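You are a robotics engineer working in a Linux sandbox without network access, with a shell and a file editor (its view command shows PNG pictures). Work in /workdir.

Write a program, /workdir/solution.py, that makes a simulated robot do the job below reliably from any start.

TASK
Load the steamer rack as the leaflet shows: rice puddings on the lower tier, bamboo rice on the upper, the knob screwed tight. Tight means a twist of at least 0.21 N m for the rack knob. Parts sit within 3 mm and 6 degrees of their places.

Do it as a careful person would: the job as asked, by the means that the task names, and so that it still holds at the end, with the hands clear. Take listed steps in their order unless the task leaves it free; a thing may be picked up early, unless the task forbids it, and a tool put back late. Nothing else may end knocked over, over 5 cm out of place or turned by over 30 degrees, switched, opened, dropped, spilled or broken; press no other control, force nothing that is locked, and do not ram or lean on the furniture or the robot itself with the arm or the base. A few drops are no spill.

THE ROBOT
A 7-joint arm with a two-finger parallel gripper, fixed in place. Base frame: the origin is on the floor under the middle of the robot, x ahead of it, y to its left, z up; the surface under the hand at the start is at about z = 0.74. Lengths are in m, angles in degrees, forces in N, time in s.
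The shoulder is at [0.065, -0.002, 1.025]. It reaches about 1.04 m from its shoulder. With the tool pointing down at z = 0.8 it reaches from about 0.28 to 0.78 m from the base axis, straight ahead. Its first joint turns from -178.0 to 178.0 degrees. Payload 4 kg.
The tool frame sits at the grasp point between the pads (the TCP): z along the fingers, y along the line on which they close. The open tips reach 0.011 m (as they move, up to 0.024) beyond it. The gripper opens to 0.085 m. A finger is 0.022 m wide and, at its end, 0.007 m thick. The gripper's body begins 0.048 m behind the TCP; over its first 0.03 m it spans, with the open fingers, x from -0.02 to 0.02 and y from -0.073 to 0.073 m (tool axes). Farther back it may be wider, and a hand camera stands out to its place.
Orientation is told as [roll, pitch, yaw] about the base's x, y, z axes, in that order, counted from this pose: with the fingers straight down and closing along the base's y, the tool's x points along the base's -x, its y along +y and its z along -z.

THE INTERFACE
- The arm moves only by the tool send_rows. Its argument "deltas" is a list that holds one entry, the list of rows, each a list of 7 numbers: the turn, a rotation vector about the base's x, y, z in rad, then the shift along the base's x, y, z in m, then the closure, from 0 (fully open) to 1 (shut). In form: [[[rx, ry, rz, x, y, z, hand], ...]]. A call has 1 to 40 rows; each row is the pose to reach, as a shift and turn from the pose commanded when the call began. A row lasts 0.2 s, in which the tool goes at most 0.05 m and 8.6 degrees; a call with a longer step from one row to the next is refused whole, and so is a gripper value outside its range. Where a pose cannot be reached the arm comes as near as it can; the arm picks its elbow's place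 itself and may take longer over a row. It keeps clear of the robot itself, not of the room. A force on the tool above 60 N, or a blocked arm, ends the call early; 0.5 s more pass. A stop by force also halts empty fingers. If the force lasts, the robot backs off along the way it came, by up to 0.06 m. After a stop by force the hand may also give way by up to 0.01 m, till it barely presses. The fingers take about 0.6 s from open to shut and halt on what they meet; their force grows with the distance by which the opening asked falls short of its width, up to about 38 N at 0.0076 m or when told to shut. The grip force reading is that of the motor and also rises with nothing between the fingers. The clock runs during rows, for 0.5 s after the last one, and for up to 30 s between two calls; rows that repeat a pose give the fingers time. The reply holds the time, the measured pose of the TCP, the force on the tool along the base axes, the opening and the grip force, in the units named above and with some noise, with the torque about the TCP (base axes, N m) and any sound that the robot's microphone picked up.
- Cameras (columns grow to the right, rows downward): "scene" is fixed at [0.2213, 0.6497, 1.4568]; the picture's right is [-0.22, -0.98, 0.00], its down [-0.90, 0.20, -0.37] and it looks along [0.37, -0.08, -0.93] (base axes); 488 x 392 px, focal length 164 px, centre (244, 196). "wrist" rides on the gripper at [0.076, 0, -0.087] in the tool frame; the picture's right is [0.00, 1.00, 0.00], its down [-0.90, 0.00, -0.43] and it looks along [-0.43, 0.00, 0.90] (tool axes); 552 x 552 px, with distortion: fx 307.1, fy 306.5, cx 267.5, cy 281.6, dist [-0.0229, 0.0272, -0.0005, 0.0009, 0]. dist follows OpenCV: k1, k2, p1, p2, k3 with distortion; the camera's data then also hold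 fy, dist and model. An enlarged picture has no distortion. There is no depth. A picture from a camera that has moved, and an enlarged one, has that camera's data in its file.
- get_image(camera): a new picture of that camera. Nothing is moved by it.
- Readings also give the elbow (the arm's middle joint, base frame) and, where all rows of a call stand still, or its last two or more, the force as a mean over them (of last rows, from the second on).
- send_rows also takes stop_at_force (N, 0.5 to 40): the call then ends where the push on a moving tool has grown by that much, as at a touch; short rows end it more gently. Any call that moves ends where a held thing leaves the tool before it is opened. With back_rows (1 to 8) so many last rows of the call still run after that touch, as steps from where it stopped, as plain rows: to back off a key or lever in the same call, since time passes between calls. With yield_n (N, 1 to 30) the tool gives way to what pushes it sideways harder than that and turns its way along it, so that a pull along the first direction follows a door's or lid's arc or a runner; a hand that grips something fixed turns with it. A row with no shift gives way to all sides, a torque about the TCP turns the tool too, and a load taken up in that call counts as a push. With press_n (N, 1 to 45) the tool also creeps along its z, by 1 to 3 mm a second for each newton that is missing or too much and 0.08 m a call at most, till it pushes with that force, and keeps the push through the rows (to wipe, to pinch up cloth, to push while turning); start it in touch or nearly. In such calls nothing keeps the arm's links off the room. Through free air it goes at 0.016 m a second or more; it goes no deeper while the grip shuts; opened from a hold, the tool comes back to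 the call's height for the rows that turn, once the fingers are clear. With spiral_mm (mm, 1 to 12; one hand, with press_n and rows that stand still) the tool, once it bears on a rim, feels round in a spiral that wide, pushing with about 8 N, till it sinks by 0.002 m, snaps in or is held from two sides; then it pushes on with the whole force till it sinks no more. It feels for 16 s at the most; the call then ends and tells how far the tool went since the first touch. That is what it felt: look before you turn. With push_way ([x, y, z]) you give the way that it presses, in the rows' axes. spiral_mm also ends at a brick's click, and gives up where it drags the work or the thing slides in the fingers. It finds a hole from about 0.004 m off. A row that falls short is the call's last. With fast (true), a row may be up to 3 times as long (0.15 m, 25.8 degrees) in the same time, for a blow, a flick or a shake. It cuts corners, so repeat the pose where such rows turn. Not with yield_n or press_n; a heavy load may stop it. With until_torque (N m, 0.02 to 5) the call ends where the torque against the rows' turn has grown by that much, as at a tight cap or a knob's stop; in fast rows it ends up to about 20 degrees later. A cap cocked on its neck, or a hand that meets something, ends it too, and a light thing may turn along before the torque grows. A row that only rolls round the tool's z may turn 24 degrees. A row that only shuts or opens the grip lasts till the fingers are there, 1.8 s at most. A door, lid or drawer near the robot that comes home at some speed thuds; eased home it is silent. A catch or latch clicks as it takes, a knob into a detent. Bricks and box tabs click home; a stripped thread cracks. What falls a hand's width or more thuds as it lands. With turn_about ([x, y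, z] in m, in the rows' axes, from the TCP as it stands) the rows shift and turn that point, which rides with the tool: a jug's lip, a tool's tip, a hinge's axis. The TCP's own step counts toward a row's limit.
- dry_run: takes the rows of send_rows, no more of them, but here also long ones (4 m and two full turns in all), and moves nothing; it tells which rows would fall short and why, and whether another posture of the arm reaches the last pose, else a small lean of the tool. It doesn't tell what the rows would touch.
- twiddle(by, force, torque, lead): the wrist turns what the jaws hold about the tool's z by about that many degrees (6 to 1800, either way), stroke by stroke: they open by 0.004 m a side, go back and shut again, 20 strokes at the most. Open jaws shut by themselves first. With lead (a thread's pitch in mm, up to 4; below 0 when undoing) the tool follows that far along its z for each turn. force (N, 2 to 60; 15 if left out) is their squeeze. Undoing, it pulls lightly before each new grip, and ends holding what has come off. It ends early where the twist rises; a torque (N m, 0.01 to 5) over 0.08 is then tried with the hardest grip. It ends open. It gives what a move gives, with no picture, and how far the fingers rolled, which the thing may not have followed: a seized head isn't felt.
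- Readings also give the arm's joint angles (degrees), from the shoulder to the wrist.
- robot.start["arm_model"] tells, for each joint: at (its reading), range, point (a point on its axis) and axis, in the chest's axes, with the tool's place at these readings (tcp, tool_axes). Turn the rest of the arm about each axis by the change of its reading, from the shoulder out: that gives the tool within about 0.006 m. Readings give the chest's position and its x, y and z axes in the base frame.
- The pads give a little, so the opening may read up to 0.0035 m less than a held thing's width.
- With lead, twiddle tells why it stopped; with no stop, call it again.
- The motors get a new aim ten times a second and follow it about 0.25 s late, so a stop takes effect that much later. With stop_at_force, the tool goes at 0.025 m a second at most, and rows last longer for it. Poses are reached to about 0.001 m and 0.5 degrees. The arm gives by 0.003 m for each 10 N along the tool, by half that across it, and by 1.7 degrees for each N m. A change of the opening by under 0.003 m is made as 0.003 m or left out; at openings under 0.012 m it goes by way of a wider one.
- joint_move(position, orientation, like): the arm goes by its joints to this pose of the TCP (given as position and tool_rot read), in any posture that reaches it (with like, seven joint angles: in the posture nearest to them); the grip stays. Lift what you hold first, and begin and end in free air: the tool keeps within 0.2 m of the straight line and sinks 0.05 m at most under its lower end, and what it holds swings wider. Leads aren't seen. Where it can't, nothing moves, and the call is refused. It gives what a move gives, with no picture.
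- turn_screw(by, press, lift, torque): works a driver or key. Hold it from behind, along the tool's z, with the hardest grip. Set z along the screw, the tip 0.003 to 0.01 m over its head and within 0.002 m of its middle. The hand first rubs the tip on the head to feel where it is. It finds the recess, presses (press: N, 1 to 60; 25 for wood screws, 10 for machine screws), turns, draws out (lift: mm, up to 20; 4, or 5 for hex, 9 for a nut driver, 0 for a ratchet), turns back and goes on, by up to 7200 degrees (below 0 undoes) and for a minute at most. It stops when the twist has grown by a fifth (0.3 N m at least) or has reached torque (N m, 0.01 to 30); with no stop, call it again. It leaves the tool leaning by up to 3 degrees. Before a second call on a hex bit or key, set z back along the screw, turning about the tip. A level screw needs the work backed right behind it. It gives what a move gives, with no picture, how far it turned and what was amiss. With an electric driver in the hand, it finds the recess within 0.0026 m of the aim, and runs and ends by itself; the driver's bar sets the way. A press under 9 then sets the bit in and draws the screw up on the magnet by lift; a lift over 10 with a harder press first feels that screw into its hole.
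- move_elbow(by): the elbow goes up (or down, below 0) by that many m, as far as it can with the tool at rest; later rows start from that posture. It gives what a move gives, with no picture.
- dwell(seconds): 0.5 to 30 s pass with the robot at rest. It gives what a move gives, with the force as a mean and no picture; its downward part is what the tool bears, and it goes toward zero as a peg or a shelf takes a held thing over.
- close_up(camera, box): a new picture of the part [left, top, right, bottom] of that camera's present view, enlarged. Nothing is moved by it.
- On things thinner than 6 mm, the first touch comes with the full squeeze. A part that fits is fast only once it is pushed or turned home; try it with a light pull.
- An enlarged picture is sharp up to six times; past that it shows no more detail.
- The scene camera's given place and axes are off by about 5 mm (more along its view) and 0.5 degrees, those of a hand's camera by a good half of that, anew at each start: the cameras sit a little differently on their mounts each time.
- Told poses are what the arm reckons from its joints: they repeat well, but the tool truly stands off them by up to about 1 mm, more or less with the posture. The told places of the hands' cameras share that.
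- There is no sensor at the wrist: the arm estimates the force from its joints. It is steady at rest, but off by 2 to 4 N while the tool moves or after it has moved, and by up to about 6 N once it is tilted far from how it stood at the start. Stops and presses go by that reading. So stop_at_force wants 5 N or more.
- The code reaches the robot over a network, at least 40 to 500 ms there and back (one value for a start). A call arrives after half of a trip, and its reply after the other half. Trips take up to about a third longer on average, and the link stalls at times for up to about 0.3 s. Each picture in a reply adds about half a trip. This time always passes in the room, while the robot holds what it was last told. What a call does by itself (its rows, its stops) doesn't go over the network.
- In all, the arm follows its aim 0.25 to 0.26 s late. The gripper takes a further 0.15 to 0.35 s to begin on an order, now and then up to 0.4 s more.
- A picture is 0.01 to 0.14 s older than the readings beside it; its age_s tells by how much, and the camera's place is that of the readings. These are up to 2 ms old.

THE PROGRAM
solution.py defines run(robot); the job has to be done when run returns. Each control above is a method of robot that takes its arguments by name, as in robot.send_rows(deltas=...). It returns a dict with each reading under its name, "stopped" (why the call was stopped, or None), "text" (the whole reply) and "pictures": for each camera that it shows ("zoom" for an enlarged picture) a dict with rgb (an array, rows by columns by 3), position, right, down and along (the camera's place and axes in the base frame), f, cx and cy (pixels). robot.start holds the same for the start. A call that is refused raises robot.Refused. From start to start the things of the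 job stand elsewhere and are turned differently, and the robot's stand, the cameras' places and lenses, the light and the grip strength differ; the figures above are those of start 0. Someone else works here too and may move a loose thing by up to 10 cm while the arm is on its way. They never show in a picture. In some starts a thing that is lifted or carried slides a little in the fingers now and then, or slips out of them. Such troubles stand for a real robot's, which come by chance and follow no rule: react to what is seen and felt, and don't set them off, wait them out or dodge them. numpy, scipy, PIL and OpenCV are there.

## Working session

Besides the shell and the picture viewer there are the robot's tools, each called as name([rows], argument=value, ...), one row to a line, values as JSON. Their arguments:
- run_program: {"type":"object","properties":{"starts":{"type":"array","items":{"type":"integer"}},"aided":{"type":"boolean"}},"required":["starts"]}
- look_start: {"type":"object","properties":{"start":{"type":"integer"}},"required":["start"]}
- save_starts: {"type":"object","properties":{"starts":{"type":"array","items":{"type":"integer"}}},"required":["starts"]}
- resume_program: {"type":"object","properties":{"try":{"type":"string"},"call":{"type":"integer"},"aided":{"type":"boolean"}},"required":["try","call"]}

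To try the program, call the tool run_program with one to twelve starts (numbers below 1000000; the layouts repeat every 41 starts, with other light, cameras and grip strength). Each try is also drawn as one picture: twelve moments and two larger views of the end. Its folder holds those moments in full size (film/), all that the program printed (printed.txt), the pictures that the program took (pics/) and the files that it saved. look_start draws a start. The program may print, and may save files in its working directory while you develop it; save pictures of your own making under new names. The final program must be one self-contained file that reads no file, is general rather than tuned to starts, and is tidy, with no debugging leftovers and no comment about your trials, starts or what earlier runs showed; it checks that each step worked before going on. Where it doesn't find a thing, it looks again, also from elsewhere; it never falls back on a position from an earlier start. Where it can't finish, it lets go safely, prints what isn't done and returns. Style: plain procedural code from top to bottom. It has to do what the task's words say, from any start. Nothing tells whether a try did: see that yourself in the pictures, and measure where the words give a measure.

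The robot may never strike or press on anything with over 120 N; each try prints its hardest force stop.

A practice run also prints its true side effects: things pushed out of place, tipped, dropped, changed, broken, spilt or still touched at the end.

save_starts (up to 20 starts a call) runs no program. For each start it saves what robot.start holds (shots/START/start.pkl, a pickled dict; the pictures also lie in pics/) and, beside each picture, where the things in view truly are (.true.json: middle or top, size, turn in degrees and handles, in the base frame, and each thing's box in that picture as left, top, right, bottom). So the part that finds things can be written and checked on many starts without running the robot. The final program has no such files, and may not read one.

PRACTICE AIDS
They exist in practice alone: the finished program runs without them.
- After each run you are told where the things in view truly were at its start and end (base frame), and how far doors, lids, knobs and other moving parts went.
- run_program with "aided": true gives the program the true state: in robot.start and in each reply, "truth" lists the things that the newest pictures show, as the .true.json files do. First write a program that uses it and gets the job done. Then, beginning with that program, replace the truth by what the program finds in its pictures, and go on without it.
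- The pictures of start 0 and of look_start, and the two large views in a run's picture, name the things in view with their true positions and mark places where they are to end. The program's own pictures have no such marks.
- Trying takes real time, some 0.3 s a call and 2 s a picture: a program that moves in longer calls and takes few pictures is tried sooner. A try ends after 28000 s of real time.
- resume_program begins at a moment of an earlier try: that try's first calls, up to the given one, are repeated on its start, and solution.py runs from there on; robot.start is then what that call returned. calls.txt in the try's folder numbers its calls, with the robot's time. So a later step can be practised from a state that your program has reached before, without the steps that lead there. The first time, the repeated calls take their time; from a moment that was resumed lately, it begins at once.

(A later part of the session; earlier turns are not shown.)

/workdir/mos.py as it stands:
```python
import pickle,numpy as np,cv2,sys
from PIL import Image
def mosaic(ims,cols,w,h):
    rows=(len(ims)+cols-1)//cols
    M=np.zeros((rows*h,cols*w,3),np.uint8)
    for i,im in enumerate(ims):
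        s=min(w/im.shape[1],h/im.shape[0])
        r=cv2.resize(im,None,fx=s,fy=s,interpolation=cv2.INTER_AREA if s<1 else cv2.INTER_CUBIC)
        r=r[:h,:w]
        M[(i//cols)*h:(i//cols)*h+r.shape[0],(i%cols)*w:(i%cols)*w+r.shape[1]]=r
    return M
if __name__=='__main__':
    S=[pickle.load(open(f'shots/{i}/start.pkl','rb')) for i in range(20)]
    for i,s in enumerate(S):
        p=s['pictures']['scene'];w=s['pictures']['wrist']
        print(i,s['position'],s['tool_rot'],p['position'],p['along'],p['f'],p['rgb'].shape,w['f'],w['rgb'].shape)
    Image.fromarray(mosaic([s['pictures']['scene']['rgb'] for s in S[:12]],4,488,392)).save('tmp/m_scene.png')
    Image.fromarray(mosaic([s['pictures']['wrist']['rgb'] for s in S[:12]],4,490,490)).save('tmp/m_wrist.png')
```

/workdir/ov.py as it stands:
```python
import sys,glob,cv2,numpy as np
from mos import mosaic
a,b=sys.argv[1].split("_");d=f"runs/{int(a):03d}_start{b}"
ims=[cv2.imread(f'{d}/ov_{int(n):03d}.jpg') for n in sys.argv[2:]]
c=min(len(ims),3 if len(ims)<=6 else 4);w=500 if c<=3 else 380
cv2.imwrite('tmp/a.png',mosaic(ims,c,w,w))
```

run_program(starts=[21,29,10,13,36,12,1,2], aided=true)

```text
start 21: the program ran to its end; ended at 1212 s after 471 calls; force stops 0; side effects: none; picture: runs/017_start21/film.png
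truly, at the start (base frame, m): steamer pan middle [0.418, 0.606, 0.843], turned -46.0 degrees; steamer tier middle [0.18, 0.588, 0.754], turned -42.0 degrees; rice pudding cup middle [0.396, 0.33, 0.765], turned -45.0 degrees; rice pudding cup middle [0.513, 0.215, 0.765], turned -45.0 degrees; rice pudding cup middle [0.509, 0.328, 0.765], turned -45.0 degrees; rice pudding cup middle [0.564, 0.384, 0.765], turned -45.0 degrees; rice pudding cup middle [0.56, 0.497, 0.765], turned -45.0 degrees; steamer tier middle [0.245, 0.851, 0.754], turned 32.0 degrees; bamboo rice tube middle [0.454, 0.273, 0.77], turned -45.0 degrees; bamboo rice tube middle [0.451, 0.386, 0.77], turned -45.0 degrees; bamboo rice tube middle [0.568, 0.271, 0.77], turned -45.0 degrees; bamboo rice tube middle [0.505, 0.441, 0.77], turned -45.0 degrees; bamboo rice tube middle [0.622, 0.326, 0.77], turned -45.0 degrees; brass spacer middle [0.367, 0.742, 0.76], turned -179.0 degrees; drip hood middle [0.043, 0.735, 0.757], turned -42.0 degrees; rack knob middle [0.232, 0.464, 0.752], turned -16.0 degrees
truly, at the end (base frame, m): steamer pan middle [0.397, 0.573, 0.843], turned -46.0 degrees; steamer tier middle [0.398, 0.572, 0.782], turned -31.0 degrees; rice pudding cup middle [0.341, 0.585, 0.792], turned -14.0 degrees; steamer tier middle [0.398, 0.573, 0.85], turned 34.0 degrees; drip hood middle [0.397, 0.573, 0.913], turned -78.0 degrees; rack knob middle [0.398, 0.573, 0.942], turned 161.0 degrees
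tier: the fingers missed the tier
The rack is loaded and its knob is tight.
calls 471 clock 1212.3

start 29: the program ran to its end; ended at 1150 s after 459 calls; force stops 0; side effects: none; picture: runs/017_start29/film.png
truly, at the start (base frame, m): steamer pan middle [0.554, 0.451, 0.843], turned -50.0 degrees; steamer tier middle [0.332, 0.457, 0.754], turned -45.0 degrees; rice pudding cup middle [0.53, 0.181, 0.765], turned -47.0 degrees; rice pudding cup middle [0.641, 0.06, 0.765], turned -47.0 degrees; rice pudding cup middle [0.643, 0.173, 0.765], turned -47.0 degrees; rice pudding cup middle [0.7, 0.226, 0.765], turned -47.0 degrees; rice pudding cup middle [0.702, 0.34, 0.765], turned -47.0 degrees; brass spacer middle [0.446, 0.326, 0.76], turned -151.0 degrees; steamer tier middle [0.428, 0.696, 0.754], turned 18.0 degrees; bamboo rice tube middle [0.585, 0.121, 0.77], turned -47.0 degrees; bamboo rice tube middle [0.587, 0.234, 0.77], turned -47.0 degrees; bamboo rice tube middle [0.698, 0.113, 0.77], turned -47.0 degrees; bamboo rice tube middle [0.644, 0.287, 0.77], turned -47.0 degrees; bamboo rice tube middle [0.756, 0.166, 0.77], turned -47.0 degrees; brass spacer middle [0.4, 0.27, 0.76], turned 58.0 degrees; drip hood middle [0.16, 0.591, 0.757], turned -108.0 degrees
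truly, at the end (base frame, m): steamer pan middle [0.552, 0.45, 0.843], turned -49.0 degrees; steamer tier middle [0.553, 0.45, 0.782], turned -48.0 degrees; rice pudding cup middle [0.503, 0.479, 0.792], turned -26.0 degrees; steamer tier middle [0.553, 0.451, 0.85], turned 24.0 degrees; bamboo rice tube middle [0.503, 0.478, 0.865], turned -8.0 degrees; drip hood middle [0.552, 0.451, 0.913], turned -146.0 degrees; rack knob middle [0.552, 0.45, 0.942], turned 13.0 degrees
The rack is loaded and its knob is tight.
calls 459 clock 1150.2

start 10: the program ran to its end; ended at 982 s after 457 calls; force stops 0; side effects: none; picture: runs/017_start10/film.png
truly, at the start (base frame, m): steamer pan middle [0.535, 0.443, 0.843], turned -45.0 degrees; steamer tier middle [0.33, 0.464, 0.754], turned -46.0 degrees; rice pudding cup middle [0.54, 0.217, 0.765], turned -50.0 degrees; rice pudding cup middle [0.645, 0.092, 0.765], turned -50.0 degrees; rice pudding cup middle [0.652, 0.205, 0.765], turned -50.0 degrees; rice pudding cup middle [0.712, 0.255, 0.765], turned -50.0 degrees; rice pudding cup middle [0.719, 0.368, 0.765], turned -50.0 degrees; brass spacer middle [0.381, 0.348, 0.76], turned 179.0 degrees; steamer tier middle [0.448, 0.694, 0.754], turned -141.0 degrees; bamboo rice tube middle [0.593, 0.154, 0.77], turned -50.0 degrees; bamboo rice tube middle [0.599, 0.267, 0.77], turned -50.0 degrees; bamboo rice tube middle [0.705, 0.142, 0.77], turned -50.0 degrees; bamboo rice tube middle [0.659, 0.317, 0.77], turned -50.0 degrees; bamboo rice tube middle [0.765, 0.192, 0.77], turned -50.0 degrees; brass spacer middle [0.621, 0.597, 0.76], turned -132.0 degrees; drip hood middle [0.171, 0.597, 0.757], turned 35.0 degrees
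truly, at the end (base frame, m): steamer pan middle [0.535, 0.443, 0.843], turned -45.0 degrees; steamer tier middle [0.536, 0.443, 0.782], turned -48.0 degrees; rice pudding cup middle [0.485, 0.471, 0.792], turned -25.0 degrees; steamer tier middle [0.534, 0.443, 0.85], turned 170.0 degrees; bamboo rice tube middle [0.545, 0.498, 0.865], turned -126.0 degrees; bamboo rice tube middle [0.591, 0.449, 0.865], turned 55.0 degrees; bamboo rice tube middle [0.484, 0.469, 0.865], turned -12.0 degrees; bamboo rice tube middle [0.559, 0.391, 0.865], turned -18.0 degrees; bamboo rice tube middle [0.493, 0.403, 0.865], turned -34.0 degrees; brass spacer middle [0.667, 0.632, 0.76], turned -132.0 degrees; drip hood middle [0.171, 0.597, 0.757], turned 35.0 degrees; rack knob middle [0.437, 0.262, 0.752], turned -59.0 degrees
spacer: the spacer is not where it was
spacer: a pose is out of reach
spacer: a pose is out of reach
spacer: a pose is out of reach
spacer: a pose is out of reach
Not done (gave up on the spacer). Not in their places: 1 x hood, 1 x spacer, 1 x knob.
calls 457 clock 982.1

start 13: the program ran to its end; ended at 1083 s after 463 calls; force stops 0; side effects: none; picture: runs/017_start13/film.png
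truly, at the start (base frame, m): steamer pan middle [0.692, 0.035, 0.843], turned -90.0 degrees; steamer tier middle [0.535, 0.198, 0.754], turned -93.0 degrees; rice pudding cup middle [0.521, -0.138, 0.765], turned -90.0 degrees; rice pudding cup middle [0.521, -0.302, 0.765], turned -90.0 degrees; rice pudding cup middle [0.599, -0.22, 0.765], turned -90.0 degrees; rice pudding cup middle [0.677, -0.22, 0.765], turned -90.0 degrees; rice pudding cup middle [0.755, -0.138, 0.765], turned -90.0 degrees; brass spacer middle [0.49, -0.049, 0.76], turned -78.0 degrees; steamer tier middle [0.766, 0.279, 0.754], turned 86.0 degrees; bamboo rice tube middle [0.521, -0.22, 0.77], turned -90.0 degrees; bamboo rice tube middle [0.599, -0.138, 0.77], turned -90.0 degrees; bamboo rice tube middle [0.599, -0.302, 0.77], turned -90.0 degrees; bamboo rice tube middle [0.677, -0.138, 0.77], turned -90.0 degrees; bamboo rice tube middle [0.677, -0.302, 0.77], turned -90.0 degrees; brass spacer middle [0.498, -0.002, 0.76], turned -107.0 degrees; drip hood middle [0.556, 0.413, 0.757], turned -96.0 degrees
truly, at the end (base frame, m): steamer pan middle [0.692, 0.035, 0.843], turned -90.0 degrees; steamer tier middle [0.692, 0.034, 0.85], turned -82.0 degrees; rice pudding cup middle [0.741, 0.008, 0.792], turned -14.0 degrees; rice pudding cup middle [0.681, -0.022, 0.792], turned -90.0 degrees; rice pudding cup middle [0.635, 0.027, 0.792], turned -75.0 degrees; steamer tier middle [0.691, 0.035, 0.782], turned 61.0 degrees; bamboo rice tube middle [0.742, 0.008, 0.865], turned 167.0 degrees; bamboo rice tube middle [0.681, -0.021, 0.865], turned -33.0 degrees; bamboo rice tube middle [0.635, 0.027, 0.865], turned -61.0 degrees; drip hood middle [0.692, 0.035, 0.913], turned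 -133.0 degrees; rack knob middle [0.692, 0.035, 0.942], turned -51.0 degrees
The rack is loaded and its knob is tight.
calls 463 clock 1082.9

start 36: the program ran to its end; ended at 1055 s after 473 calls; force stops 0; side effects: none; picture: runs/017_start36/film.png
truly, at the start (base frame, m): steamer pan middle [0.369, 0.478, 0.843], turned -44.0 degrees; steamer tier middle [0.137, 0.475, 0.754], turned -44.0 degrees; rice pudding cup middle [0.36, 0.235, 0.765], turned -45.0 degrees; rice pudding cup middle [0.476, 0.12, 0.765], turned -45.0 degrees; rice pudding cup middle [0.473, 0.233, 0.765], turned -45.0 degrees; rice pudding cup middle [0.528, 0.288, 0.765], turned -45.0 degrees; rice pudding cup middle [0.525, 0.401, 0.765], turned -45.0 degrees; brass spacer middle [0.337, 0.15, 0.76], turned 81.0 degrees; steamer tier middle [0.247, 0.813, 0.754], turned 25.0 degrees; bamboo rice tube middle [0.418, 0.177, 0.77], turned -45.0 degrees; bamboo rice tube middle [0.415, 0.291, 0.77], turned -45.0 degrees; bamboo rice tube middle [0.531, 0.175, 0.77], turned -45.0 degrees; bamboo rice tube middle [0.47, 0.346, 0.77], turned -45.0 degrees; bamboo rice tube middle [0.586, 0.23, 0.77], turned -45.0 degrees; brass spacer middle [0.245, 0.256, 0.76], turned -13.0 degrees; drip hood middle [-0.002, 0.651, 0.757], turned -55.0 degrees
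truly, at the end (base frame, m): steamer pan middle [0.369, 0.478, 0.843], turned -44.0 degrees; steamer tier middle [0.37, 0.477, 0.782], turned -34.0 degrees; rice pudding cup middle [0.337, 0.43, 0.792], turned -25.0 degrees; steamer tier middle [0.369, 0.479, 0.85], turned 39.0 degrees; bamboo rice tube middle [0.339, 0.431, 0.865], turned -16.0 degrees; drip hood middle [0.37, 0.478, 0.913], turned -107.0 degrees; rack knob middle [0.369, 0.478, 0.942], turned 44.0 degrees; pudding tray middle [0.501, 0.26, 0.746], turned -45.0 degrees
tube: the tube slipped out of the fingers
The rack is loaded and its knob is tight.
calls 473 clock 1055.2

start 12: the program ran to its end; ended at 1076 s after 472 calls; force stops 0; side effects: none; picture: runs/017_start12/film.png
truly, at the start (base frame, m): steamer pan middle [0.465, 0.514, 0.843], turned -45.0 degrees; steamer tier middle [0.262, 0.528, 0.754], turned -45.0 degrees; rice pudding cup middle [0.465, 0.249, 0.765], turned -42.0 degrees; rice pudding cup middle [0.587, 0.139, 0.765], turned -42.0 degrees; rice pudding cup middle [0.578, 0.252, 0.765], turned -42.0 degrees; rice pudding cup middle [0.63, 0.31, 0.765], turned -42.0 degrees; rice pudding cup middle [0.621, 0.423, 0.765], turned -42.0 degrees; brass spacer middle [0.388, 0.409, 0.76], turned -31.0 degrees; steamer tier middle [0.435, 0.808, 0.754], turned 2.0 degrees; bamboo rice tube middle [0.526, 0.194, 0.77], turned -42.0 degrees; bamboo rice tube middle [0.517, 0.307, 0.77], turned -42.0 degrees; bamboo rice tube middle [0.639, 0.197, 0.77], turned -42.0 degrees; bamboo rice tube middle [0.569, 0.365, 0.77], turned -42.0 degrees; bamboo rice tube middle [0.691, 0.255, 0.77], turned -42.0 degrees; brass spacer middle [0.417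, 0.352, 0.76], turned -122.0 degrees; drip hood middle [0.137, 0.721, 0.757], turned -36.0 degrees
truly, at the end (base frame, m): steamer pan middle [0.465, 0.514, 0.843], turned -45.0 degrees; steamer tier middle [0.465, 0.513, 0.782], turned -40.0 degrees; steamer tier middle [0.465, 0.513, 0.85], turned -42.0 degrees; drip hood middle [0.465, 0.514, 0.913], turned -68.0 degrees; rack knob middle [0.465, 0.514, 0.942], turned -104.0 degrees
The rack is loaded and its knob is tight.
calls 472 clock 1075.6

start 1: the program ran to its end; ended at 1176 s after 456 calls; force stops 0; side effects: none; picture: runs/017_start1/film.png
truly, at the start (base frame, m): steamer pan middle [0.485, 0.384, 0.843], turned -46.0 degrees; steamer tier middle [0.301, 0.316, 0.754], turned -42.0 degrees; rice pudding cup middle [0.484, 0.13, 0.765], turned -45.0 degrees; rice pudding cup middle [0.601, 0.015, 0.765], turned -45.0 degrees; rice pudding cup middle [0.597, 0.128, 0.765], turned -45.0 degrees; rice pudding cup middle [0.652, 0.184, 0.765], turned -45.0 degrees; rice pudding cup middle [0.648, 0.297, 0.765], turned -45.0 degrees; brass spacer middle [0.365, 0.172, 0.76], turned 121.0 degrees; steamer tier middle [0.335, 0.625, 0.754], turned 49.0 degrees; bamboo rice tube middle [0.543, 0.073, 0.77], turned -45.0 degrees; bamboo rice tube middle [0.539, 0.186, 0.77], turned -45.0 degrees; bamboo rice tube middle [0.656, 0.071, 0.77], turned -45.0 degrees; bamboo rice tube middle [0.594, 0.241, 0.77], turned -45.0 degrees; bamboo rice tube middle [0.71, 0.126, 0.77], turned -45.0 degrees; brass spacer middle [0.347, 0.121, 0.76], turned 56.0 degrees; drip hood middle [0.148, 0.485, 0.757], turned -54.0 degrees
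truly, at the end (base frame, m): steamer pan middle [0.487, 0.384, 0.843], turned -46.0 degrees; steamer tier middle [0.487, 0.383, 0.782], turned -49.0 degrees; rice pudding cup middle [0.443, 0.347, 0.792], turned -19.0 degrees; steamer tier middle [0.488, 0.384, 0.85], turned 22.0 degrees; bamboo rice tube middle [0.444, 0.347, 0.865], turned -12.0 degrees; drip hood middle [0.487, 0.383, 0.913], turned -91.0 degrees; rack knob middle [0.487, 0.384, 0.942], turned 69.0 degrees
tier: the hand met something on its way down to the tier
The rack is loaded and its knob is tight.
calls 456 clock 1175.5

start 2: the program ran to its end; ended at 1192 s after 574 calls; force stops 0; side effects: none; picture: runs/017_start2/film.png
truly, at the start (base frame, m): steamer pan middle [0.396, 0.41, 0.843], turned -43.0 degrees; steamer tier middle [0.191, 0.386, 0.754], turned -45.0 degrees; rice pudding cup middle [0.391, 0.13, 0.765], turned -48.0 degrees; rice pudding cup middle [0.501, 0.009, 0.765], turned -48.0 degrees; rice pudding cup middle [0.503, 0.122, 0.765], turned -48.0 degrees; rice pudding cup middle [0.561, 0.174, 0.765], turned -48.0 degrees; rice pudding cup middle [0.564, 0.287, 0.765], turned -48.0 degrees; brass spacer middle [0.258, 0.272, 0.76], turned -19.0 degrees; steamer tier middle [0.249, 0.652, 0.754], turned 132.0 degrees; bamboo rice tube middle [0.446, 0.07, 0.77], turned -48.0 degrees; bamboo rice tube middle [0.448, 0.183, 0.77], turned -48.0 degrees; bamboo rice tube middle [0.559, 0.061, 0.77], turned -48.0 degrees; bamboo rice tube middle [0.506, 0.235, 0.77], turned -48.0 degrees; bamboo rice tube middle [0.616, 0.114, 0.77], turned -48.0 degrees; brass spacer middle [0.078, 0.34, 0.76], turned -142.0 degrees; drip hood middle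 [0.039, 0.556, 0.757], turned -55.0 degrees
truly, at the end (base frame, m): steamer pan middle [0.396, 0.411, 0.843], turned -43.0 degrees; steamer tier middle [0.396, 0.41, 0.85], turned -30.0 degrees; rice pudding cup middle [0.341, 0.423, 0.792], turned -5.0 degrees; rice pudding cup middle [0.368, 0.361, 0.792], turned -30.0 degrees; brass spacer middle [0.396, 0.411, 0.884], turned -34.0 degrees; steamer tier middle [0.395, 0.412, 0.782], turned 114.0 degrees; bamboo rice tube middle [0.447, 0.434, 0.865], turned -134.0 degrees; bamboo rice tube middle [0.39, 0.467, 0.865], turned -76.0 degrees; bamboo rice tube middle [0.434, 0.368, 0.865], turned 25.0 degrees; bamboo rice tube middle [0.339, 0.423, 0.865], turned -5.0 degrees; bamboo rice tube middle [0.367, 0.361, 0.865], turned -3.0 degrees; drip hood middle [0.037, 0.558, 0.757], turned -56.0 degrees; rack knob middle [0.301, 0.204, 0.752], turned 12.0 degrees
tier: the tier is not where it was
hood: the pan is not where it was
hood: the pan is not where it was
hood: the pan is not where it was
hood: the pan is not where it was
hood: the pan is not where it was
Not done (gave up on the hood). Not in their places: 1 x hood, 1 x knob.
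calls 574 clock 1191.7
```

```bash
cd /workdir; for s in 21 1 10 2; do echo == $s; grep -n -B9 -A3 "TROUBLE" runs/017_start$s/log.txt | cut -c1-230 | head -45; done
```

```text
== 21
73-[ 51  131.9] >> pick tier(178.3 589.2 740.3) 192.6 39
74-[ 52  133.7] send_rows n=2 d=(0.0 0.0 0.0) h=0.58  -> (390.4 570.4 72.3) err (0.0 0.0 -0.1) F (-0.6 0.1 -2.2) T (-0.05 -0.14 0.00) gap 36.5/0 j (71 52 -6 86 66 42 68) 
75-[ 53  136.3] send_rows n=8 d=(-0.0 0.0 208.0) h=0.58  -> (390.2 570.1 281.5) err (-0.2 -0.3 1.2) F (-1.6 -0.9 -2.4) T (0.04 -0.30 0.00) gap 36.5/0 j (66 37 -16 73 51 62 95) 
76-[ 54  139.0] send_rows n=9 d=(-220.3 17.2 -1.2) h=0.58  -> (169.7 587.3 280.0) err (-0.2 0.0 -0.3) F (-1.6 -1.5 -2.5) T (0.17 -0.35 0.22) gap 36.5/0 j (90 38 -16 72 50 78 76) 
77-[ 55  141.3] send_rows n=7 d=(0.2 -0.0 -178.0) h=0.58  -> (170.0 587.6 101.2) err (0.1 0.3 -0.8) F (-1.5 -1.3 -1.6) T (0.19 -0.27 0.21) gap 36.5/0 j (92 51 -12 83 58 61 57) 
78-[ 56  141.3]   FIT#8 approach tier s=0.87 at (180.0 589.0 0.5) off (1.7 -0.2 0.1) up (0.0 0.0) yaw 11.8 TRUE d=(0.0 1.0) z0 tilt0 yaw-42.0
79-[ 57  143.8] send_rows n=3 d=(1.6 -0.5 -39.1) h=0.58  -> (171.6 586.7 61.7) err (-0.0 -0.4 -0.4) F (-0.5 -1.7 -1.4) T (0.18 -0.11 0.20) gap 36.5/0 j (92 54 -11 84 60 58 53) 
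80-[ 58  146.4] send_rows n=9 d=(0.0 0.4 -29.6) h=0.58 {'stop_at_force': 8} -> (171.7 587.8 34.5) err (0.1 0.7 2.4) F (-1.5 -2.9 1.7) T (0.30 -0.40 0.36) gap 36.5/0 j (92 57 -10 84 62 56 50) 
81-[ 59  148.2] send_rows n=2 d=(0.0 0.0 0.0) h=1.00  -> (172.0 587.9 32.9) err (0.3 0.1 -1.6) F (-0.6 -1.1 -2.0) T (0.26 -0.35 0.25) gap 0.0/34 j (92 57 -10 84 62 56 50) 
82:[ 59  148.2] !! TROUBLE the fingers missed the tier
83-[ 59  148.2] >> let_go
84-[ 60  149.9] send_rows n=2 d=(0.0 0.0 0.0) h=0.84  -> (172.0 587.9 32.9) err (0.0 0.0 0.0) F (-0.6 -1.0 -2.1) T (0.26 -0.36 0.24) gap 14.1/0 j (92 57 -10 84 62 56 50) 
85-[ 61  152.7] send_rows n=10 d=(-0.0 0.0 247.4) h=0.84  -> (171.8 587.7 280.7) err (-0.2 -0.2 0.4) F (-1.6 -1.8 -3.5) T (0.19 -0.50 0.01) gap 14.1/0 j (89 38 -17 71 50 78 77) 
== 1
62-[ 41  104.1] >> pick tier(298.3 314.7 740.8) 178.9 39
63-[ 42  109.7] send_rows n=2 d=(0.0 0.0 0.0) h=0.58  -> (385.4 87.9 333.1) err (0.4 0.4 0.0) F (0.4 -0.8 0.2) T (0.26 0.05 -0.06) gap 36.4/0 j (32 -11 14 114 4 56 -5) 
64-[ 43  117.4] send_rows n=34 d=(-95.7 226.9 -52.3) h=0.58  -> (289.8 314.3 280.4) err (0.1 -0.5 -0.4) F (0.7 -0.2 0.7) T (-0.17 0.11 -0.04) gap 36.4/0 j (54 13 0 97 -0 71 125) 
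65-[ 44  120.0] send_rows n=9 d=(-0.1 0.5 0.4) h=0.58  -> (289.7 315.0 280.7) err (-0.0 0.2 -0.1) F (-0.4 0.0 -1.0) T (-0.10 -0.18 -0.05) gap 36.4/0 j (78 9 -6 116 47 62 69) 
66-[ 45  122.2] send_rows n=7 d=(0.0 -0.2 -178.3) h=0.58  -> (289.4 314.4 102.5) err (-0.3 -0.4 0.1) F (0.2 0.2 0.4) T (-0.11 0.09 0.05) gap 36.4/0 j (86 32 3 130 73 40 28) 
67-[ 46  122.2]   FIT#7 approach tier s=0.86 at (299.0 315.7 0.9) off (0.7 1.1 0.1) up (0.0 -0.0) yaw 11.9 TRUE d=(-2.0 -0.3) z0 tilt0 yaw-42.0
68-[ 47  124.6] send_rows n=3 d=(1.0 1.5 -40.0) h=0.58  -> (290.2 315.7 62.7) err (-0.2 -0.2 0.2) F (0.1 -0.3 0.6) T (0.03 -0.01 -0.10) gap 36.4/0 j (87 39 4 131 82 37 17) 
69-[ 48  127.2] send_rows n=9 d=(0.2 0.2 -30.2) h=0.58 {'stop_at_force': 8} -> (291.5 316.6 40.1) err (1.1 0.7 7.6) F (0.1 -0.9 -1.0) T (0.16 -0.02 -0.05) gap 36.4/0 j (87 43 4 131 88 36 9) stopped in row 9: the force on the tool 
70-[ 48  127.2]    TEXT stopped in row 9: the force on the tool changed by as much as was asked; the commanded pose now lies on the row's line, as far along as the tool got
71:[ 48  127.2] !! TROUBLE the hand met something on its way down to the tier
72-[ 48  127.2] >> let_go
73-[ 49  130.0] send_rows n=10 d=(0.0 0.0 240.7) h=0.58  -> (290.6 315.7 281.3) err (-0.9 -0.9 0.5) F (0.0 0.6 -2.3) T (-0.05 -0.16 -0.27) gap 36.4/0 j (77 9 -7 116 46 62 70) 
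74-[ 49  130.0] >> find_rack
== 10
436-[369  750.7] send_rows n=3 d=(-54.1 -9.8 0.0) h=0.42  -> (439.4 396.9 182.5) err (-0.3 -0.2 0.0) F (-1.1 0.7 -0.8) T (-0.18 -0.20 0.00) gap 49.6/0 j (38 38 -18 79 16 63 131) 
437-[369  750.7] >> thread spacer
438-[369  750.7] >> pick spacer(622.9 596.6 740.3) 184.7 39
439-[370  752.3] send_rows n=2 d=(0.0 0.0 0.0) h=0.58  -> (439.6 396.8 182.3) err (0.2 -0.1 -0.2) F (-1.1 0.1 -0.8) T (-0.10 -0.14 -0.01) gap 36.3/0 j (37 38 -18 79 16 63 131) 
440-[371  754.1] send_rows n=5 d=(0.0 0.0 98.0) h=0.58  -> (438.8 396.9 280.6) err (-0.8 0.1 0.3) F (-2.2 2.0 0.0) T (-0.47 -0.39 -0.27) gap 36.6/0 j (37 33 -20 68 14 78 134) 
441-[372  756.7] send_rows n=8 d=(57.1 71.7 -0.3) h=0.58  -> (495.9 468.5 279.4) err (0.0 -0.1 -0.9) F (-0.1 -0.1 -0.5) T (-0.16 -0.21 -0.13) gap 36.3/0 j (60 32 -3 80 44 53 101) 
442-[373  758.8] send_rows n=7 d=(118.4 127.4 0.9) h=0.58  -> (614.9 595.6 280.1) err (0.6 -0.3 -0.2) F (-1.3 0.9 -0.3) T (-0.29 -0.48 -0.04) gap 36.6/0 j (57 62 -6 21 38 75 123) 
443-[374  761.2] send_rows n=7 d=(-0.6 0.3 -166.2) h=0.58  -> (614.2 595.8 114.0) err (-0.1 -0.1 0.1) F (-1.4 1.2 0.3) T (-0.29 -0.18 -0.13) gap 36.3/0 j (57 66 -2 42 42 54 106) 
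444-[375  761.2]   FIT#99 approach spacer s=0.21 at (631.2 593.9 0.6) off (8.3 -2.7 0.2) up (-0.0 0.0) yaw 0.0 TRUE d=(-35.8 -38.1) z0 tilt0 yaw-132.0
445:[375  761.2] !! TROUBLE the spacer is not where it was
446-[375  761.2] >> let_go
447-[376  764.0] send_rows n=7 d=(0.0 0.0 166.3) h=0.58  -> (614.1 596.3 280.2) err (-0.1 0.5 -0.1) F (-0.8 1.7 0.7) T (-0.47 -0.19 -0.35) gap 36.6/0 j (57 62 -6 22 38 74 122) 
448-[376  764.0] >> find_rack
--
463-[386  790.1] >> pick spacer(667.0 632.7 740.3) 211.2 39
464-[387  792.8] send_rows n=2 d=(0.0 0.0 0.0) h=0.58  -> (332.5 510.9 333.3) err (-0.5 0.2 -0.3) F (-1.8 1.6 0.8) T (-0.53 -0.18 -0.23) gap 35.9/0 j (51 24 -17 76 8 61 -6) 
465-[388  799.9] send_rows n=32 d=(169.4 -47.9 -53.0) h=0.58  -> (502.2 462.8 280.7) err (0.3 -0.2 0.4) F (-1.2 1.2 0.8) T (-0.38 -0.24 -0.08) gap 35.9/0 j (38 55 -36 30 30 100 156) 
466-[389  803.2] send_rows n=13 d=(157.5 165.5 -0.4) h=0.58  -> (660.5 628.0 279.9) err (0.8 -0.3 -0.4) F (-1.5 -0.1 -0.9) T (-0.20 -0.36 -0.18) gap 35.9/0 j (46 63 -28 21 42 62 152) 
467-[390  805.4] send_rows n=7 d=(-0.8 0.3 -166.0) h=0.58  -> (659.0 628.3 114.1) err (-0.7 0.0 0.2) F (0.0 2.4 -0.1) T (-0.43 -0.13 -0.29) gap 35.9/0 j (44 68 -21 42 48 40 136) 
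468-[391  805.4]   FIT#102 approach spacer s=0.91 at (668.0 632.9 0.3) off (1.0 0.1 -0.1) up (0.0 -0.0) yaw 0.0 TRUE d=(1.0 0.9) z0 tilt0 yaw-132.0
469-[392  807.4] send_rows n=3 d=(1.6 0.1 -40.2) h=0.58  -> (659.8 629.4 77.0) err (-0.8 1.0 3.1) F (-0.4 4.5 3.5) T (-0.93 0.17 -0.45) gap 35.9/0 j (45 71 -20 42 48 38 136) 
470-[393  808.5] send_rows n=2 d=(0.8 -1.0 -3.1) h=0.58  -> (660.1 629.5 76.1) err (-0.5 1.1 2.2) F (1.1 5.9 5.1) T (-1.27 0.54 -0.50) gap 35.9/0 j (45 71 -20 41 48 38 135) 
471-[394  809.7] send_rows n=2 d=(0.5 -1.1 -2.2) h=0.58  -> (658.7 629.0 75.8) err (-1.9 0.6 1.9) F (0.7 8.0 6.4) T (-1.62 0.62 -0.70) gap 35.9/0 j (45 71 -20 42 48 39 135) 
472:[394  809.7] !! TROUBLE a pose is out of reach
473-[394  809.7] >> let_go
474-[395  812.3] send_rows n=8 d=(0.0 0.0 204.5) h=0.58  -> (661.6 626.4 273.7) err (2.9 -2.6 -6.6) F (0.4 -0.5 -1.8) T (-0.18 -0.22 -0.07) gap 35.9/0 j (44 61 -27 29 42 56 149) 
475-[396  813.4] send_rows n=2 d=(-2.9 2.6 6.6) h=0.58  -> (658.6 629.9 279.0) err (-0.1 0.9 -1.3) F (-0.7 1.2 -1.5) T (-0.35 -0.35 -0.17) gap 35.9/0 j (47 65 -27 16 41 66 154) 
--
491-[406  841.9] >> pick spacer(668.0 630.7 740.3) 211.0 39
492-[407  845.0] send_rows n=2 d=(0.0 0.0 0.0) h=0.58  -> (333.2 509.9 333.4) err (1.2 -0.6 -0.8) F (-2.2 1.9 0.4) T (-0.55 -0.34 -0.14) gap 36.3/0 j (42 26 -32 76 18 62 -12) 
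493-[408  852.1] send_rows n=32 d=(169.8 -48.0 -53.1) h=0.58  -> (503.0 461.5 280.3) err (0.0 -0.4 -0.0) F (-2.0 2.8 1.4) T (-0.64 -0.32 -0.08) gap 36.3/0 j (36 57 -51 30 42 102 152) 
494-[409  855.5] send_rows n=13 d=(157.6 164.8 0.0) h=0.58  -> (660.2 627.1 279.7) err (-0.4 0.8 -0.6) F (-1.5 2.0 -1.6) T (-0.43 -0.44 -0.27) gap 36.3/0 j (44 64 -41 22 55 64 150) 
495-[410  857.6] send_rows n=7 d=(0.4 -0.8 -165.8) h=0.58  -> (660.7 626.3 114.2) err (0.1 0.0 0.3) F (-1.7 1.9 -0.1) T (-0.51 -0.36 -0.29) gap 36.3/0 j (40 70 -36 42 64 45 132) 
496-[411  857.6]   FIT#105 approach spacer s=0.93 at (667.8 632.8 0.2) off (-0.3 2.1 -0.1) up (0.0 -0.0) yaw 0.0 TRUE d=(0.8 0.8) z0 tilt0 yaw-132.0
497-[412  859.7] send_rows n=3 d=(-0.3 2.0 -40.4) h=0.58  -> (660.5 628.4 76.4) err (0.1 0.1 2.6) F (-1.1 3.4 3.2) T (-0.88 0.10 -0.30) gap 36.3/0 j (41 73 -34 41 65 43 129) 
498-[413  860.9] send_rows n=2 d=(-0.1 -0.1 -2.6) h=0.58  -> (658.2 629.7 74.1) err (-2.2 1.4 0.3) F (-0.3 4.7 5.0) T (-1.07 0.25 -0.52) gap 36.3/0 j (41 73 -34 41 64 43 130) 
499-[414  862.0] send_rows n=2 d=(2.2 -1.4 -0.3) h=0.58  -> (659.5 628.4 75.8) err (-0.9 0.1 2.0) F (0.4 7.2 5.8) T (-1.42 0.62 -0.67) gap 36.3/0 j (41 73 -34 42 64 43 130) 
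500:[414  862.0] !! TROUBLE a pose is out of reach
501-[414  862.0] >> let_go
502-[415  864.4] send_rows n=8 d=(0.0 0.0 204.5) h=0.58  -> (662.2 626.7 275.9) err (2.7 -1.7 -4.4) F (-1.1 0.4 -0.1) T (-0.22 -0.26 -0.25) gap 36.3/0 j (43 63 -40 27 55 60 147) 
503-[416  865.8] send_rows n=2 d=(-2.7 1.7 4.4) h=0.58  -> (659.5 628.9 280.9) err (0.0 0.5 0.6) F (-2.1 1.2 -2.4) T (-0.24 -0.61 -0.28) gap 36.3/0 j (45 66 -41 18 54 66 151) 
--
519-[426  894.2] >> pick spacer(666.0 631.7 740.3) 211.2 39
520-[427  897.3] send_rows n=2 d=(0.0 0.0 0.0) h=0.58  -> (333.0 510.7 333.1) err (-0.5 0.1 -0.2) F (-2.6 1.8 -1.4) T (-0.50 -0.43 -0.20) gap 35.9/0 j (35 29 -45 75 26 65 -18) 
521-[428  904.5] send_rows n=32 d=(168.9 -47.7 -52.8) h=0.58  -> (502.4 462.8 280.2) err (0.5 -0.2 -0.1) F (-2.1 2.8 0.6) T (-0.65 -0.25 0.02) gap 35.9/0 j (35 59 -61 29 50 105 151) 
== 2
63-[ 46  114.2] >> draw_near pan
64-[ 46  114.2] >> thread tier
65-[ 46  114.2] >> pick tier(250.5 652.5 740.6) 211.7 39
66-[ 47  119.1] send_rows n=2 d=(0.0 0.0 0.0) h=0.58  -> (386.8 88.8 334.0) err (0.4 0.1 -0.1) F (3.7 2.4 -1.1) T (-0.15 0.54 -0.13) gap 36.0/0 j (16 -10 0 114 1 56 -1) 
67-[ 48  123.9] send_rows n=21 d=(21.0 255.4 -26.7) h=0.58  -> (407.8 343.8 307.3) err (0.0 -0.4 -0.0) F (1.4 -1.4 -2.8) T (0.38 0.18 -0.05) gap 36.0/0 j (31 24 -12 78 -5 76 73) 
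68-[ 49  128.8] send_rows n=21 d=(-173.7 272.1 -26.7) h=0.58  -> (233.6 615.8 280.0) err (-0.5 -0.1 -0.6) F (1.6 -0.8 -0.9) T (0.20 0.23 -0.09) gap 36.0/0 j (68 53 -26 30 20 99 131) 
69-[ 50  131.3] send_rows n=9 d=(9.6 32.2 0.6) h=0.58  -> (243.7 648.2 280.7) err (0.5 0.2 0.1) F (0.1 2.0 -0.8) T (-0.05 -0.01 -0.32) gap 36.0/0 j (82 37 -11 73 48 57 100) 
70-[ 51  133.4] send_rows n=7 d=(-0.5 -0.2 -178.4) h=0.58  -> (243.5 648.3 102.1) err (0.3 0.3 -0.2) F (0.5 3.6 -0.8) T (-0.29 0.07 -0.26) gap 36.0/0 j (87 49 -1 84 60 39 77) 
71-[ 52  133.4]   FIT#7 approach tier s=0.14 at (239.1 646.7 1.6) off (-11.4 -5.8 1.0) up (-0.0 -0.0) yaw 45.7 TRUE d=(-47.9 -37.3) z0 tilt0 yaw132.0
72:[ 52  133.4] !! TROUBLE the tier is not where it was
73-[ 52  133.4] >> let_go
74-[ 53  136.0] send_rows n=7 d=(0.0 -0.0 178.5) h=0.58  -> (242.8 648.1 281.6) err (-0.7 -0.2 1.0) F (2.8 0.0 -2.7) T (0.33 0.05 -0.07) gap 36.0/0 j (82 37 -11 73 48 58 100) 
75-[ 53  136.0] >> find_rack
--
538-[442  876.5] send_rows n=7 d=(0.4 0.0 -170.1) h=0.58  -> (34.3 550.8 109.7) err (0.3 -0.0 -0.6) F (1.4 1.0 -1.7) T (0.20 -0.01 -0.03) gap 36.0/0 j (98 43 -21 103 75 54 51) 
539-[443  876.5]   FIT#111 approach hood s=0.88 at (39.1 556.4 0.8) off (-1.4 -0.1 0.2) up (-0.0 -0.0) yaw -0.0 TRUE d=(0.1 0.4) z0 tilt0 yaw-55.0
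540-[444  878.3] send_rows n=3 d=(-1.7 -0.0 -39.2) h=0.58  -> (32.5 550.4 70.7) err (-0.1 -0.4 0.2) F (1.6 -0.1 -0.5) T (0.22 0.05 -0.07) gap 36.0/0 j (100 47 -19 104 80 52 44) 
541-[445  880.8] send_rows n=9 d=(0.1 0.4 -30.2) h=0.58 {'stop_at_force': 8} -> (33.0 551.1 41.0) err (0.4 0.3 0.5) F (0.6 1.5 -0.9) T (0.05 -0.06 -0.10) gap 36.0/0 j (101 51 -18 104 83 51 40) 
542-[446  882.2] send_rows n=2 d=(0.0 0.0 0.0) h=1.00  -> (33.1 551.1 41.1) err (0.1 0.0 0.1) F (1.2 2.3 -0.7) T (-0.09 0.04 -0.10) gap 22.0/41 j (101 51 -18 104 83 51 40) 
543-[447  883.3] send_rows n=2 d=(-0.0 -0.0 20.0) h=1.00  -> (33.0 550.2 60.5) err (-0.1 -0.9 -0.6) F (1.0 2.3 -4.8) T (0.06 -0.11 -0.17) gap 22.0/41 j (100 48 -19 104 81 51 43) 
544-[448  885.7] send_rows n=9 d=(-0.0 0.0 220.1) h=1.00  -> (33.1 550.9 281.5) err (0.1 0.7 0.9) F (0.5 1.3 -4.7) T (0.17 -0.13 -0.26) gap 22.0/41 j (92 28 -30 91 58 67 77) 
545-[449  889.2] send_rows n=14 d=(254.6 -138.7 -0.9) h=1.00  -> (287.9 412.2 280.5) err (0.2 0.0 -0.1) F (-0.8 1.9 -2.9) T (-0.07 -0.03 -0.29) gap 21.6/41 j (72 21 -19 100 50 69 68) 
546-[450  889.2]   FIT#112 find_pan pan s=0.01 at (375.6 392.1 1.5) off (-20.0 -20.0 -0.1) up (-0.2 -0.2) yaw -0.0 TRUE d=(-20.4 -18.9) z0 tilt0 yaw-43.0
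547:[450  889.2] !! TROUBLE the pan is not where it was
548-[450  889.2] >> let_go
549-[451  893.2] send_rows n=14 d=(-254.6 138.9 0.1) h=1.00  -> (32.8 551.3 279.5) err (-0.5 0.2 -1.1) F (2.4 0.5 -4.5) T (0.29 0.09 -0.04) gap 21.6/41 j (92 28 -30 92 58 67 76) 
550-[452  895.5] send_rows n=8 d=(0.5 -0.2 -208.4) h=1.00  -> (33.3 551.0 71.5) err (-0.0 -0.1 0.4) F (0.3 1.5 -1.9) T (-0.10 -0.12 -0.14) gap 21.6/41 j (98 47 -21 104 80 52 44) 
--
572-[466  935.7] send_rows n=7 d=(-0.2 -0.0 -169.9) h=0.58  -> (30.4 550.3 110.1) err (-0.5 -0.2 -0.2) F (1.5 2.1 -0.4) T (-0.08 0.08 -0.16) gap 35.6/0 j (98 43 -23 103 75 54 51) 
573-[467  935.7]   FIT#115 approach hood s=0.88 at (38.7 556.8 0.8) off (1.4 0.6 0.2) up (-0.0 -0.0) yaw -0.0 TRUE d=(-0.3 0.8) z0 tilt0 yaw-55.0
574-[468  937.5] send_rows n=3 d=(1.9 0.8 -39.7) h=0.58  -> (32.5 551.4 70.1) err (0.2 0.3 -0.3) F (1.2 0.5 -1.9) T (0.27 -0.08 -0.12) gap 35.6/0 j (99 47 -21 104 81 52 44) 
575-[469  940.0] send_rows n=9 d=(-0.2 -0.3 -29.7) h=0.58 {'stop_at_force': 8} -> (32.7 551.1 40.9) err (0.4 0.0 0.5) F (1.2 0.7 -0.7) T (0.16 -0.01 -0.03) gap 35.6/0 j (100 51 -19 104 84 51 40) 
576-[470  941.6] send_rows n=2 d=(0.0 0.0 0.0) h=1.00  -> (32.7 551.0 40.9) err (0.0 -0.1 0.0) F (1.7 0.4 -0.8) T (0.18 0.11 0.06) gap 21.6/41 j (100 51 -19 104 84 51 40) 
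577-[471  942.7] send_rows n=2 d=(-0.0 0.0 20.0) h=1.00  -> (32.7 550.4 60.9) err (0.0 -0.6 -0.0) F (0.3 -0.6 -4.7) T (0.35 -0.33 -0.09) gap 21.6/41 j (99 49 -20 104 81 52 43) 
578-[472  945.1] send_rows n=9 d=(-0.0 0.0 219.7) h=1.00  -> (32.1 550.5 281.3) err (-0.6 0.1 0.7) F (1.5 1.5 -6.8) T (0.29 -0.27 -0.12) gap 21.6/40 j (92 28 -31 92 58 68 77) 
579-[473  948.7] send_rows n=14 d=(255.8 -139.0 -0.7) h=1.00  -> (288.6 411.8 280.4) err (0.7 0.3 -0.2) F (-0.3 2.0 -4.0) T (0.02 -0.14 -0.33) gap 21.6/40 j (72 21 -18 100 50 68 68) 
580-[474  948.7]   FIT#116 find_pan pan s=0.02 at (385.1 389.6 1.6) off (-11.1 -21.9 -0.1) up (-0.2 -0.2) yaw -0.0 TRUE d=(-10.9 -21.4) z0 tilt0 yaw-43.0
581:[474  948.7] !! TROUBLE the pan is not where it was
582-[474  948.7] >> let_go
583-[475  952.7] send_rows n=14 d=(-255.8 139.2 0.2) h=1.00  -> (32.1 551.6 280.2) err (-0.7 0.6 -0.4) F (1.4 2.1 -3.0) T (-0.07 0.03 -0.17) gap 21.6/41 j (92 29 -31 92 59 68 76) 
584-[476  955.2] send_rows n=9 d=(0.7 -0.6 -209.3) h=1.00  -> (33.2 550.0 70.2) err (0.4 -1.0 -0.7) F (-0.1 0.6 -2.2) T (0.11 -0.05 -0.18) gap 21.6/41 j (99 47 -20 104 81 52 44) 
--
609-[496 1007.9] send_rows n=7 d=(-0.3 -0.1 -170.5) h=0.58  -> (32.7 552.3 109.9) err (0.2 -0.0 -0.4) F (1.5 -0.8 -1.5) T (0.31 0.07 0.13) gap 35.6/0 j (98 43 -21 103 75 53 51) 
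610-[497 1007.9]   FIT#119 approach hood s=0.87 at (38.9 557.2 0.8) off (-0.1 -0.8 0.1) up (-0.0 -0.0) yaw -0.0 TRUE d=(-0.1 1.2) z0 tilt0 yaw-55.0
611-[498 1009.8] send_rows n=3 d=(-0.3 -0.8 -39.5) h=0.58  -> (32.4 550.8 70.3) err (0.0 -0.7 -0.1) F (0.6 1.2 0.2) T (0.05 0.03 -0.16) gap 35.6/0 j (100 47 -19 104 80 51 44) 
```

```bash
cd /workdir && python ov.py 17_2 112 116 && grep -h "find_pan" runs/017_start*/log.txt | cut -c1-150; for s in 21 1; do grep -A4 "<< survey" runs/017_start$s/log.txt | grep tier | cut -c1-120; done
```

```text
[ 67  174.3]   FIT#11 find_pan pan s=0.71 at (485.1 382.7 1.7) off (1.0 -1.2 0.8) up (-1.2 2.0) yaw 0.0 TRUE d=(0.1 -1.3) z0 tilt0 yaw-46.0
[220  474.1]   FIT#55 find_pan pan s=0.83 at (486.4 382.6 0.5) off (1.7 0.1 -1.2) up (-1.2 2.0) yaw 0.0 TRUE d=(-0.6 -1.4) z0 tilt0 yaw-46.0
[243  535.2]   FIT#59 find_pan pan s=0.71 at (487.0 381.9 0.7) off (0.6 -0.8 0.2) up (-1.2 2.0) yaw 0.0 TRUE d=(-0.0 -2.1) z0 tilt0 yaw-46.0
[401  847.9]   FIT#103 find_pan pan s=0.72 at (487.2 381.9 0.5) off (0.1 -0.0 -0.2) up (-1.2 2.0) yaw 0.0 TRUE d=(0.2 -2.1) z0 tilt0 yaw-46.0
[422  891.0]   FIT#107 find_pan pan s=0.77 at (487.0 381.4 1.2) off (-0.2 -0.5 0.7) up (-1.2 2.0) yaw 0.0 TRUE d=(-0.0 -2.6) z0 tilt0 yaw-46.0
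[ 56  137.7]   FIT#8 find_pan pan s=0.89 at (536.2 443.8 0.7) off (-0.7 -0.8 0.4) up (0.0 -0.0) yaw 0.0 TRUE d=(1.2 0.8) z0 tilt0 yaw-45.0
[206  421.5]   FIT#52 find_pan pan s=0.95 at (536.4 444.4 1.4) off (0.8 0.3 0.8) up (0.0 -0.0) yaw 0.0 TRUE d=(1.4 0.4) z0 tilt0 yaw-45.0
[231  484.2]   FIT#56 find_pan pan s=0.92 at (536.3 443.7 1.1) off (-0.1 -0.7 -0.3) up (-0.0 -0.0) yaw 0.0 TRUE d=(1.3 -0.3) z0 tilt0 yaw-45.0
[ 79  183.0]   FIT#8 find_pan pan s=0.88 at (463.6 515.0 1.1) off (-0.4 0.8 0.9) up (-0.0 -0.0) yaw -0.0 TRUE d=(-1.4 1.0) z0 tilt0 yaw-45.0
[230  438.4]   FIT#52 find_pan pan s=0.94 at (463.9 514.5 1.1) off (0.1 0.0 -0.0) up (-0.0 -0.0) yaw -0.0 TRUE d=(-1.1 0.5) z0 tilt0 yaw-45.0
[258  501.1]   FIT#56 find_pan pan s=0.84 at (464.1 515.0 1.1) off (0.1 0.5 0.1) up (-0.0 -0.0) yaw -0.0 TRUE d=(-0.9 1.0) z0 tilt0 yaw-45.0
[408  749.2]   FIT#100 find_pan pan s=0.91 at (464.4 514.9 1.0) off (0.4 0.3 -0.1) up (-0.0 -0.0) yaw -0.0 TRUE d=(-0.6 0.9) z0 tilt0 yaw-45.0
[434  807.2]   FIT#104 find_pan pan s=0.83 at (464.0 514.8 1.2) off (-0.4 -0.2 0.2) up (-0.0 -0.0) yaw -0.0 TRUE d=(-1.0 0.8) z0 tilt0 yaw-45.0
[ 68  158.4]   FIT#8 find_pan pan s=0.93 at (691.1 36.6 1.5) off (-1.0 -1.2 0.5) up (0.0 0.0) yaw -0.0 TRUE d=(-0.9 1.6) z0 tilt0 yaw-90.0
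[225  441.5]   FIT#52 find_pan pan s=0.96 at (691.6 37.1 2.5) off (0.6 0.0 1.0) up (0.0 0.0) yaw -0.0 TRUE d=(-0.4 3.1) z0 tilt0 yaw-90.0
[248  494.7]   FIT#56 find_pan pan s=0.93 at (691.5 36.8 1.8) off (-0.1 -0.3 -0.7) up (0.0 0.0) yaw -0.0 TRUE d=(-0.5 2.8) z0 tilt0 yaw-90.0
[400  754.3]   FIT#100 find_pan pan s=0.94 at (691.5 37.1 1.9) off (-0.2 0.6 0.1) up (-0.0 0.0) yaw -0.0 TRUE d=(-0.5 3.1) z0 tilt0 yaw-90.0
[425  808.0]   FIT#104 find_pan pan s=0.84 at (691.0 37.2 2.0) off (-0.5 0.1 0.1) up (-0.0 0.0) yaw -0.0 TRUE d=(-1.0 3.2) z0 tilt0 yaw-90.0
[ 75  184.7]   FIT#11 find_pan pan s=0.78 at (396.5 411.1 2.7) off (-0.4 -0.0 0.1) up (-0.2 -0.2) yaw -0.0 TRUE d=(0.5 1.1) z0 tilt0 yaw-43.0
[246  501.9]   FIT#60 find_pan pan s=0.95 at (395.9 412.2 1.8) off (-0.7 1.7 -0.8) up (-0.2 -0.2) yaw -0.0 TRUE d=(-0.1 1.2) z0 tilt0 yaw-43.0
[269  556.5]   FIT#64 find_pan pan s=0.95 at (396.3 411.6 2.1) off (0.3 -0.6 0.3) up (-0.2 -0.2) yaw -0.0 TRUE d=(0.3 0.6) z0 tilt0 yaw-43.0
[426  833.1]   FIT#108 find_pan pan s=0.93 at (395.6 412.1 1.7) off (-0.2 0.4 -0.5) up (-0.2 -0.2) yaw -0.0 TRUE d=(-0.4 1.1) z0 tilt0 yaw-43.0
[450  889.2]   FIT#112 find_pan pan s=0.01 at (375.6 392.1 1.5) off (-20.0 -20.0 -0.1) up (-0.2 -0.2) yaw -0.0 TRUE d=(-20.4 -18.9) z0 tilt0 yaw-43.0
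[474  948.7]   FIT#116 find_pan pan s=0.02 at (385.1 389.6 1.6) off (-11.1 -21.9 -0.1) up (-0.2 -0.2) yaw -0.0 TRUE d=(-10.9 -21.4) z0 tilt0 yaw-43.0
[504 1021.0]   FIT#120 find_pan pan s=0.00 at (380.2 391.9 1.6) off (-16.0 -20.0 -0.1) up (-0.2 -0.2) yaw -0.0 TRUE d=(-15.8 -19.1) z0 tilt0 yaw-43.0
[534 1093.7]   FIT#124 find_pan pan s=0.00 at (396.1 411.7 1.7) off (0.0 0.0 0.0) up (-0.2 -0.2) yaw -0.0 TRUE d=(0.1 0.7) z0 tilt0 yaw-43.0
[566 1167.3]   FIT#128 find_pan pan s=0.01 at (384.0 391.7 1.6) off (-12.0 -20.0 -0.1) up (-0.2 -0.2) yaw -0.0 TRUE d=(-12.0 -19.3) z0 tilt0 yaw-43.0
[ 81  201.7]   FIT#12 find_pan pan s=0.90 at (398.9 573.1 1.2) off (-0.1 -0.4 -0.8) up (0.1 -0.2) yaw -0.4 TRUE d=(0.9 -0.9) z0 tilt0 yaw-46.0
[238  515.4]   FIT#56 find_pan pan s=0.94 at (398.1 573.1 1.2) off (-0.4 0.1 0.0) up (0.1 -0.2) yaw -0.4 TRUE d=(0.1 0.1) z0 tilt0 yaw-46.0
[260  566.7]   FIT#60 find_pan pan s=0.88 at (398.1 573.2 1.3) off (0.1 0.1 0.1) up (0.1 -0.2) yaw -0.4 TRUE d=(0.1 0.2) z0 tilt0 yaw-46.0
[414  886.8]   FIT#104 find_pan pan s=0.90 at (398.7 572.5 0.9) off (0.3 -0.1 -0.3) up (0.1 -0.2) yaw -0.4 TRUE d=(0.7 -0.5) z0 tilt0 yaw-46.0
[436  933.7]   FIT#108 find_pan pan s=0.84 at (398.7 572.6 1.2) off (0.0 0.0 0.3) up (0.1 -0.2) yaw -0.4 TRUE d=(0.7 -0.4) z0 tilt0 yaw-46.0
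[ 68  159.0]   FIT#9 find_pan pan s=0.84 at (553.0 450.8 1.6) off (-0.5 -0.1 -0.0) up (-0.4 -0.4) yaw 0.3 TRUE d=(2.0 0.8) z0 tilt0 yaw-49.0
[218  462.9]   FIT#53 find_pan pan s=0.95 at (553.7 451.0 1.5) off (0.8 0.3 -0.2) up (-0.4 -0.4) yaw 0.3 TRUE d=(1.7 1.0) z0 tilt0 yaw-49.0
[242  522.6]   FIT#57 find_pan pan s=0.87 at (553.4 451.5 1.2) off (-0.3 0.5 -0.3) up (-0.4 -0.4) yaw 0.3 TRUE d=(1.4 1.5) z0 tilt0 yaw-49.0
[400  828.1]   FIT#101 find_pan pan s=0.89 at (553.4 451.3 1.4) off (-0.4 -0.1 0.2) up (-0.4 -0.4) yaw 0.3 TRUE d=(1.4 1.3) z0 tilt0 yaw-49.0
[424  874.3]   FIT#105 find_pan pan s=0.69 at (553.4 451.0 1.8) off (0.1 -0.3 0.4) up (-0.4 -0.4) yaw 0.3 TRUE d=(1.4 1.0) z0 tilt0 yaw-49.0
[ 52  111.7]   FIT#8 find_pan pan s=0.90 at (369.3 475.6 1.3) off (-0.2 -1.1 0.2) up (-0.0 0.0) yaw 0.0 TRUE d=(0.3 -2.4) z0 tilt0 yaw-44.0
[210  397.5]   FIT#52 find_pan pan s=0.94 at (369.7 476.7 1.6) off (1.4 0.8 0.4) up (0.0 0.0) yaw 0.0 TRUE d=(0.7 -1.3) z0 tilt0 yaw-44.0
[236  447.9]   FIT#57 find_pan pan s=0.90 at (369.4 477.0 1.8) off (-0.3 0.3 0.2) up (0.0 0.0) yaw -0.0 TRUE d=(0.4 -1.0) z0 tilt0 yaw-44.0
[418  765.0]   FIT#104 find_pan pan s=0.95 at (369.8 475.4 1.5) off (0.2 -0.7 -0.3) up (0.0 -0.0) yaw 0.0 TRUE d=(0.8 -2.6) z0 tilt0 yaw-44.0
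[438  802.5]   FIT#108 find_pan pan s=0.82 at (369.8 476.0 1.8) off (0.1 0.5 0.3) up (0.0 -0.0) yaw 0.0 TRUE d=(0.8 -2.0) z0 tilt0 yaw-44.0
      tier(177 588) 0.86 TRUE d=(-3.2 -0.3) z0 tilt0 yaw-42.0 
      tier(242 849) 0.80 TRUE d=(-3.5 -2.0) z0 tilt0 yaw32.0
[  5   13.5] >> calibrate tier(176.8 587.7 740.0)
      tier(178 589) 0.84 TRUE d=(-1.7 1.2) z0 tilt0 yaw-42.0 
      tier(245 850) 0.80 TRUE d=(-0.5 -0.5) z0 tilt0 yaw32.0 
      tier(295 313) 0.85 TRUE d=(-5.7 -2.8) z0 tilt0 yaw-42.0 
      tier(330 621) 0.71 TRUE d=(-5.2 -4.3) z0 tilt0 yaw49.0
[  4    7.4] >> calibrate tier(295.3 313.2 740.0)
      tier(298 315) 0.86 TRUE d=(-2.7 -1.3) z0 tilt0 yaw-42.0 
      tier(334 624) 0.82 TRUE d=(-1.5 -1.3) z0 tilt0 yaw49.0 
```

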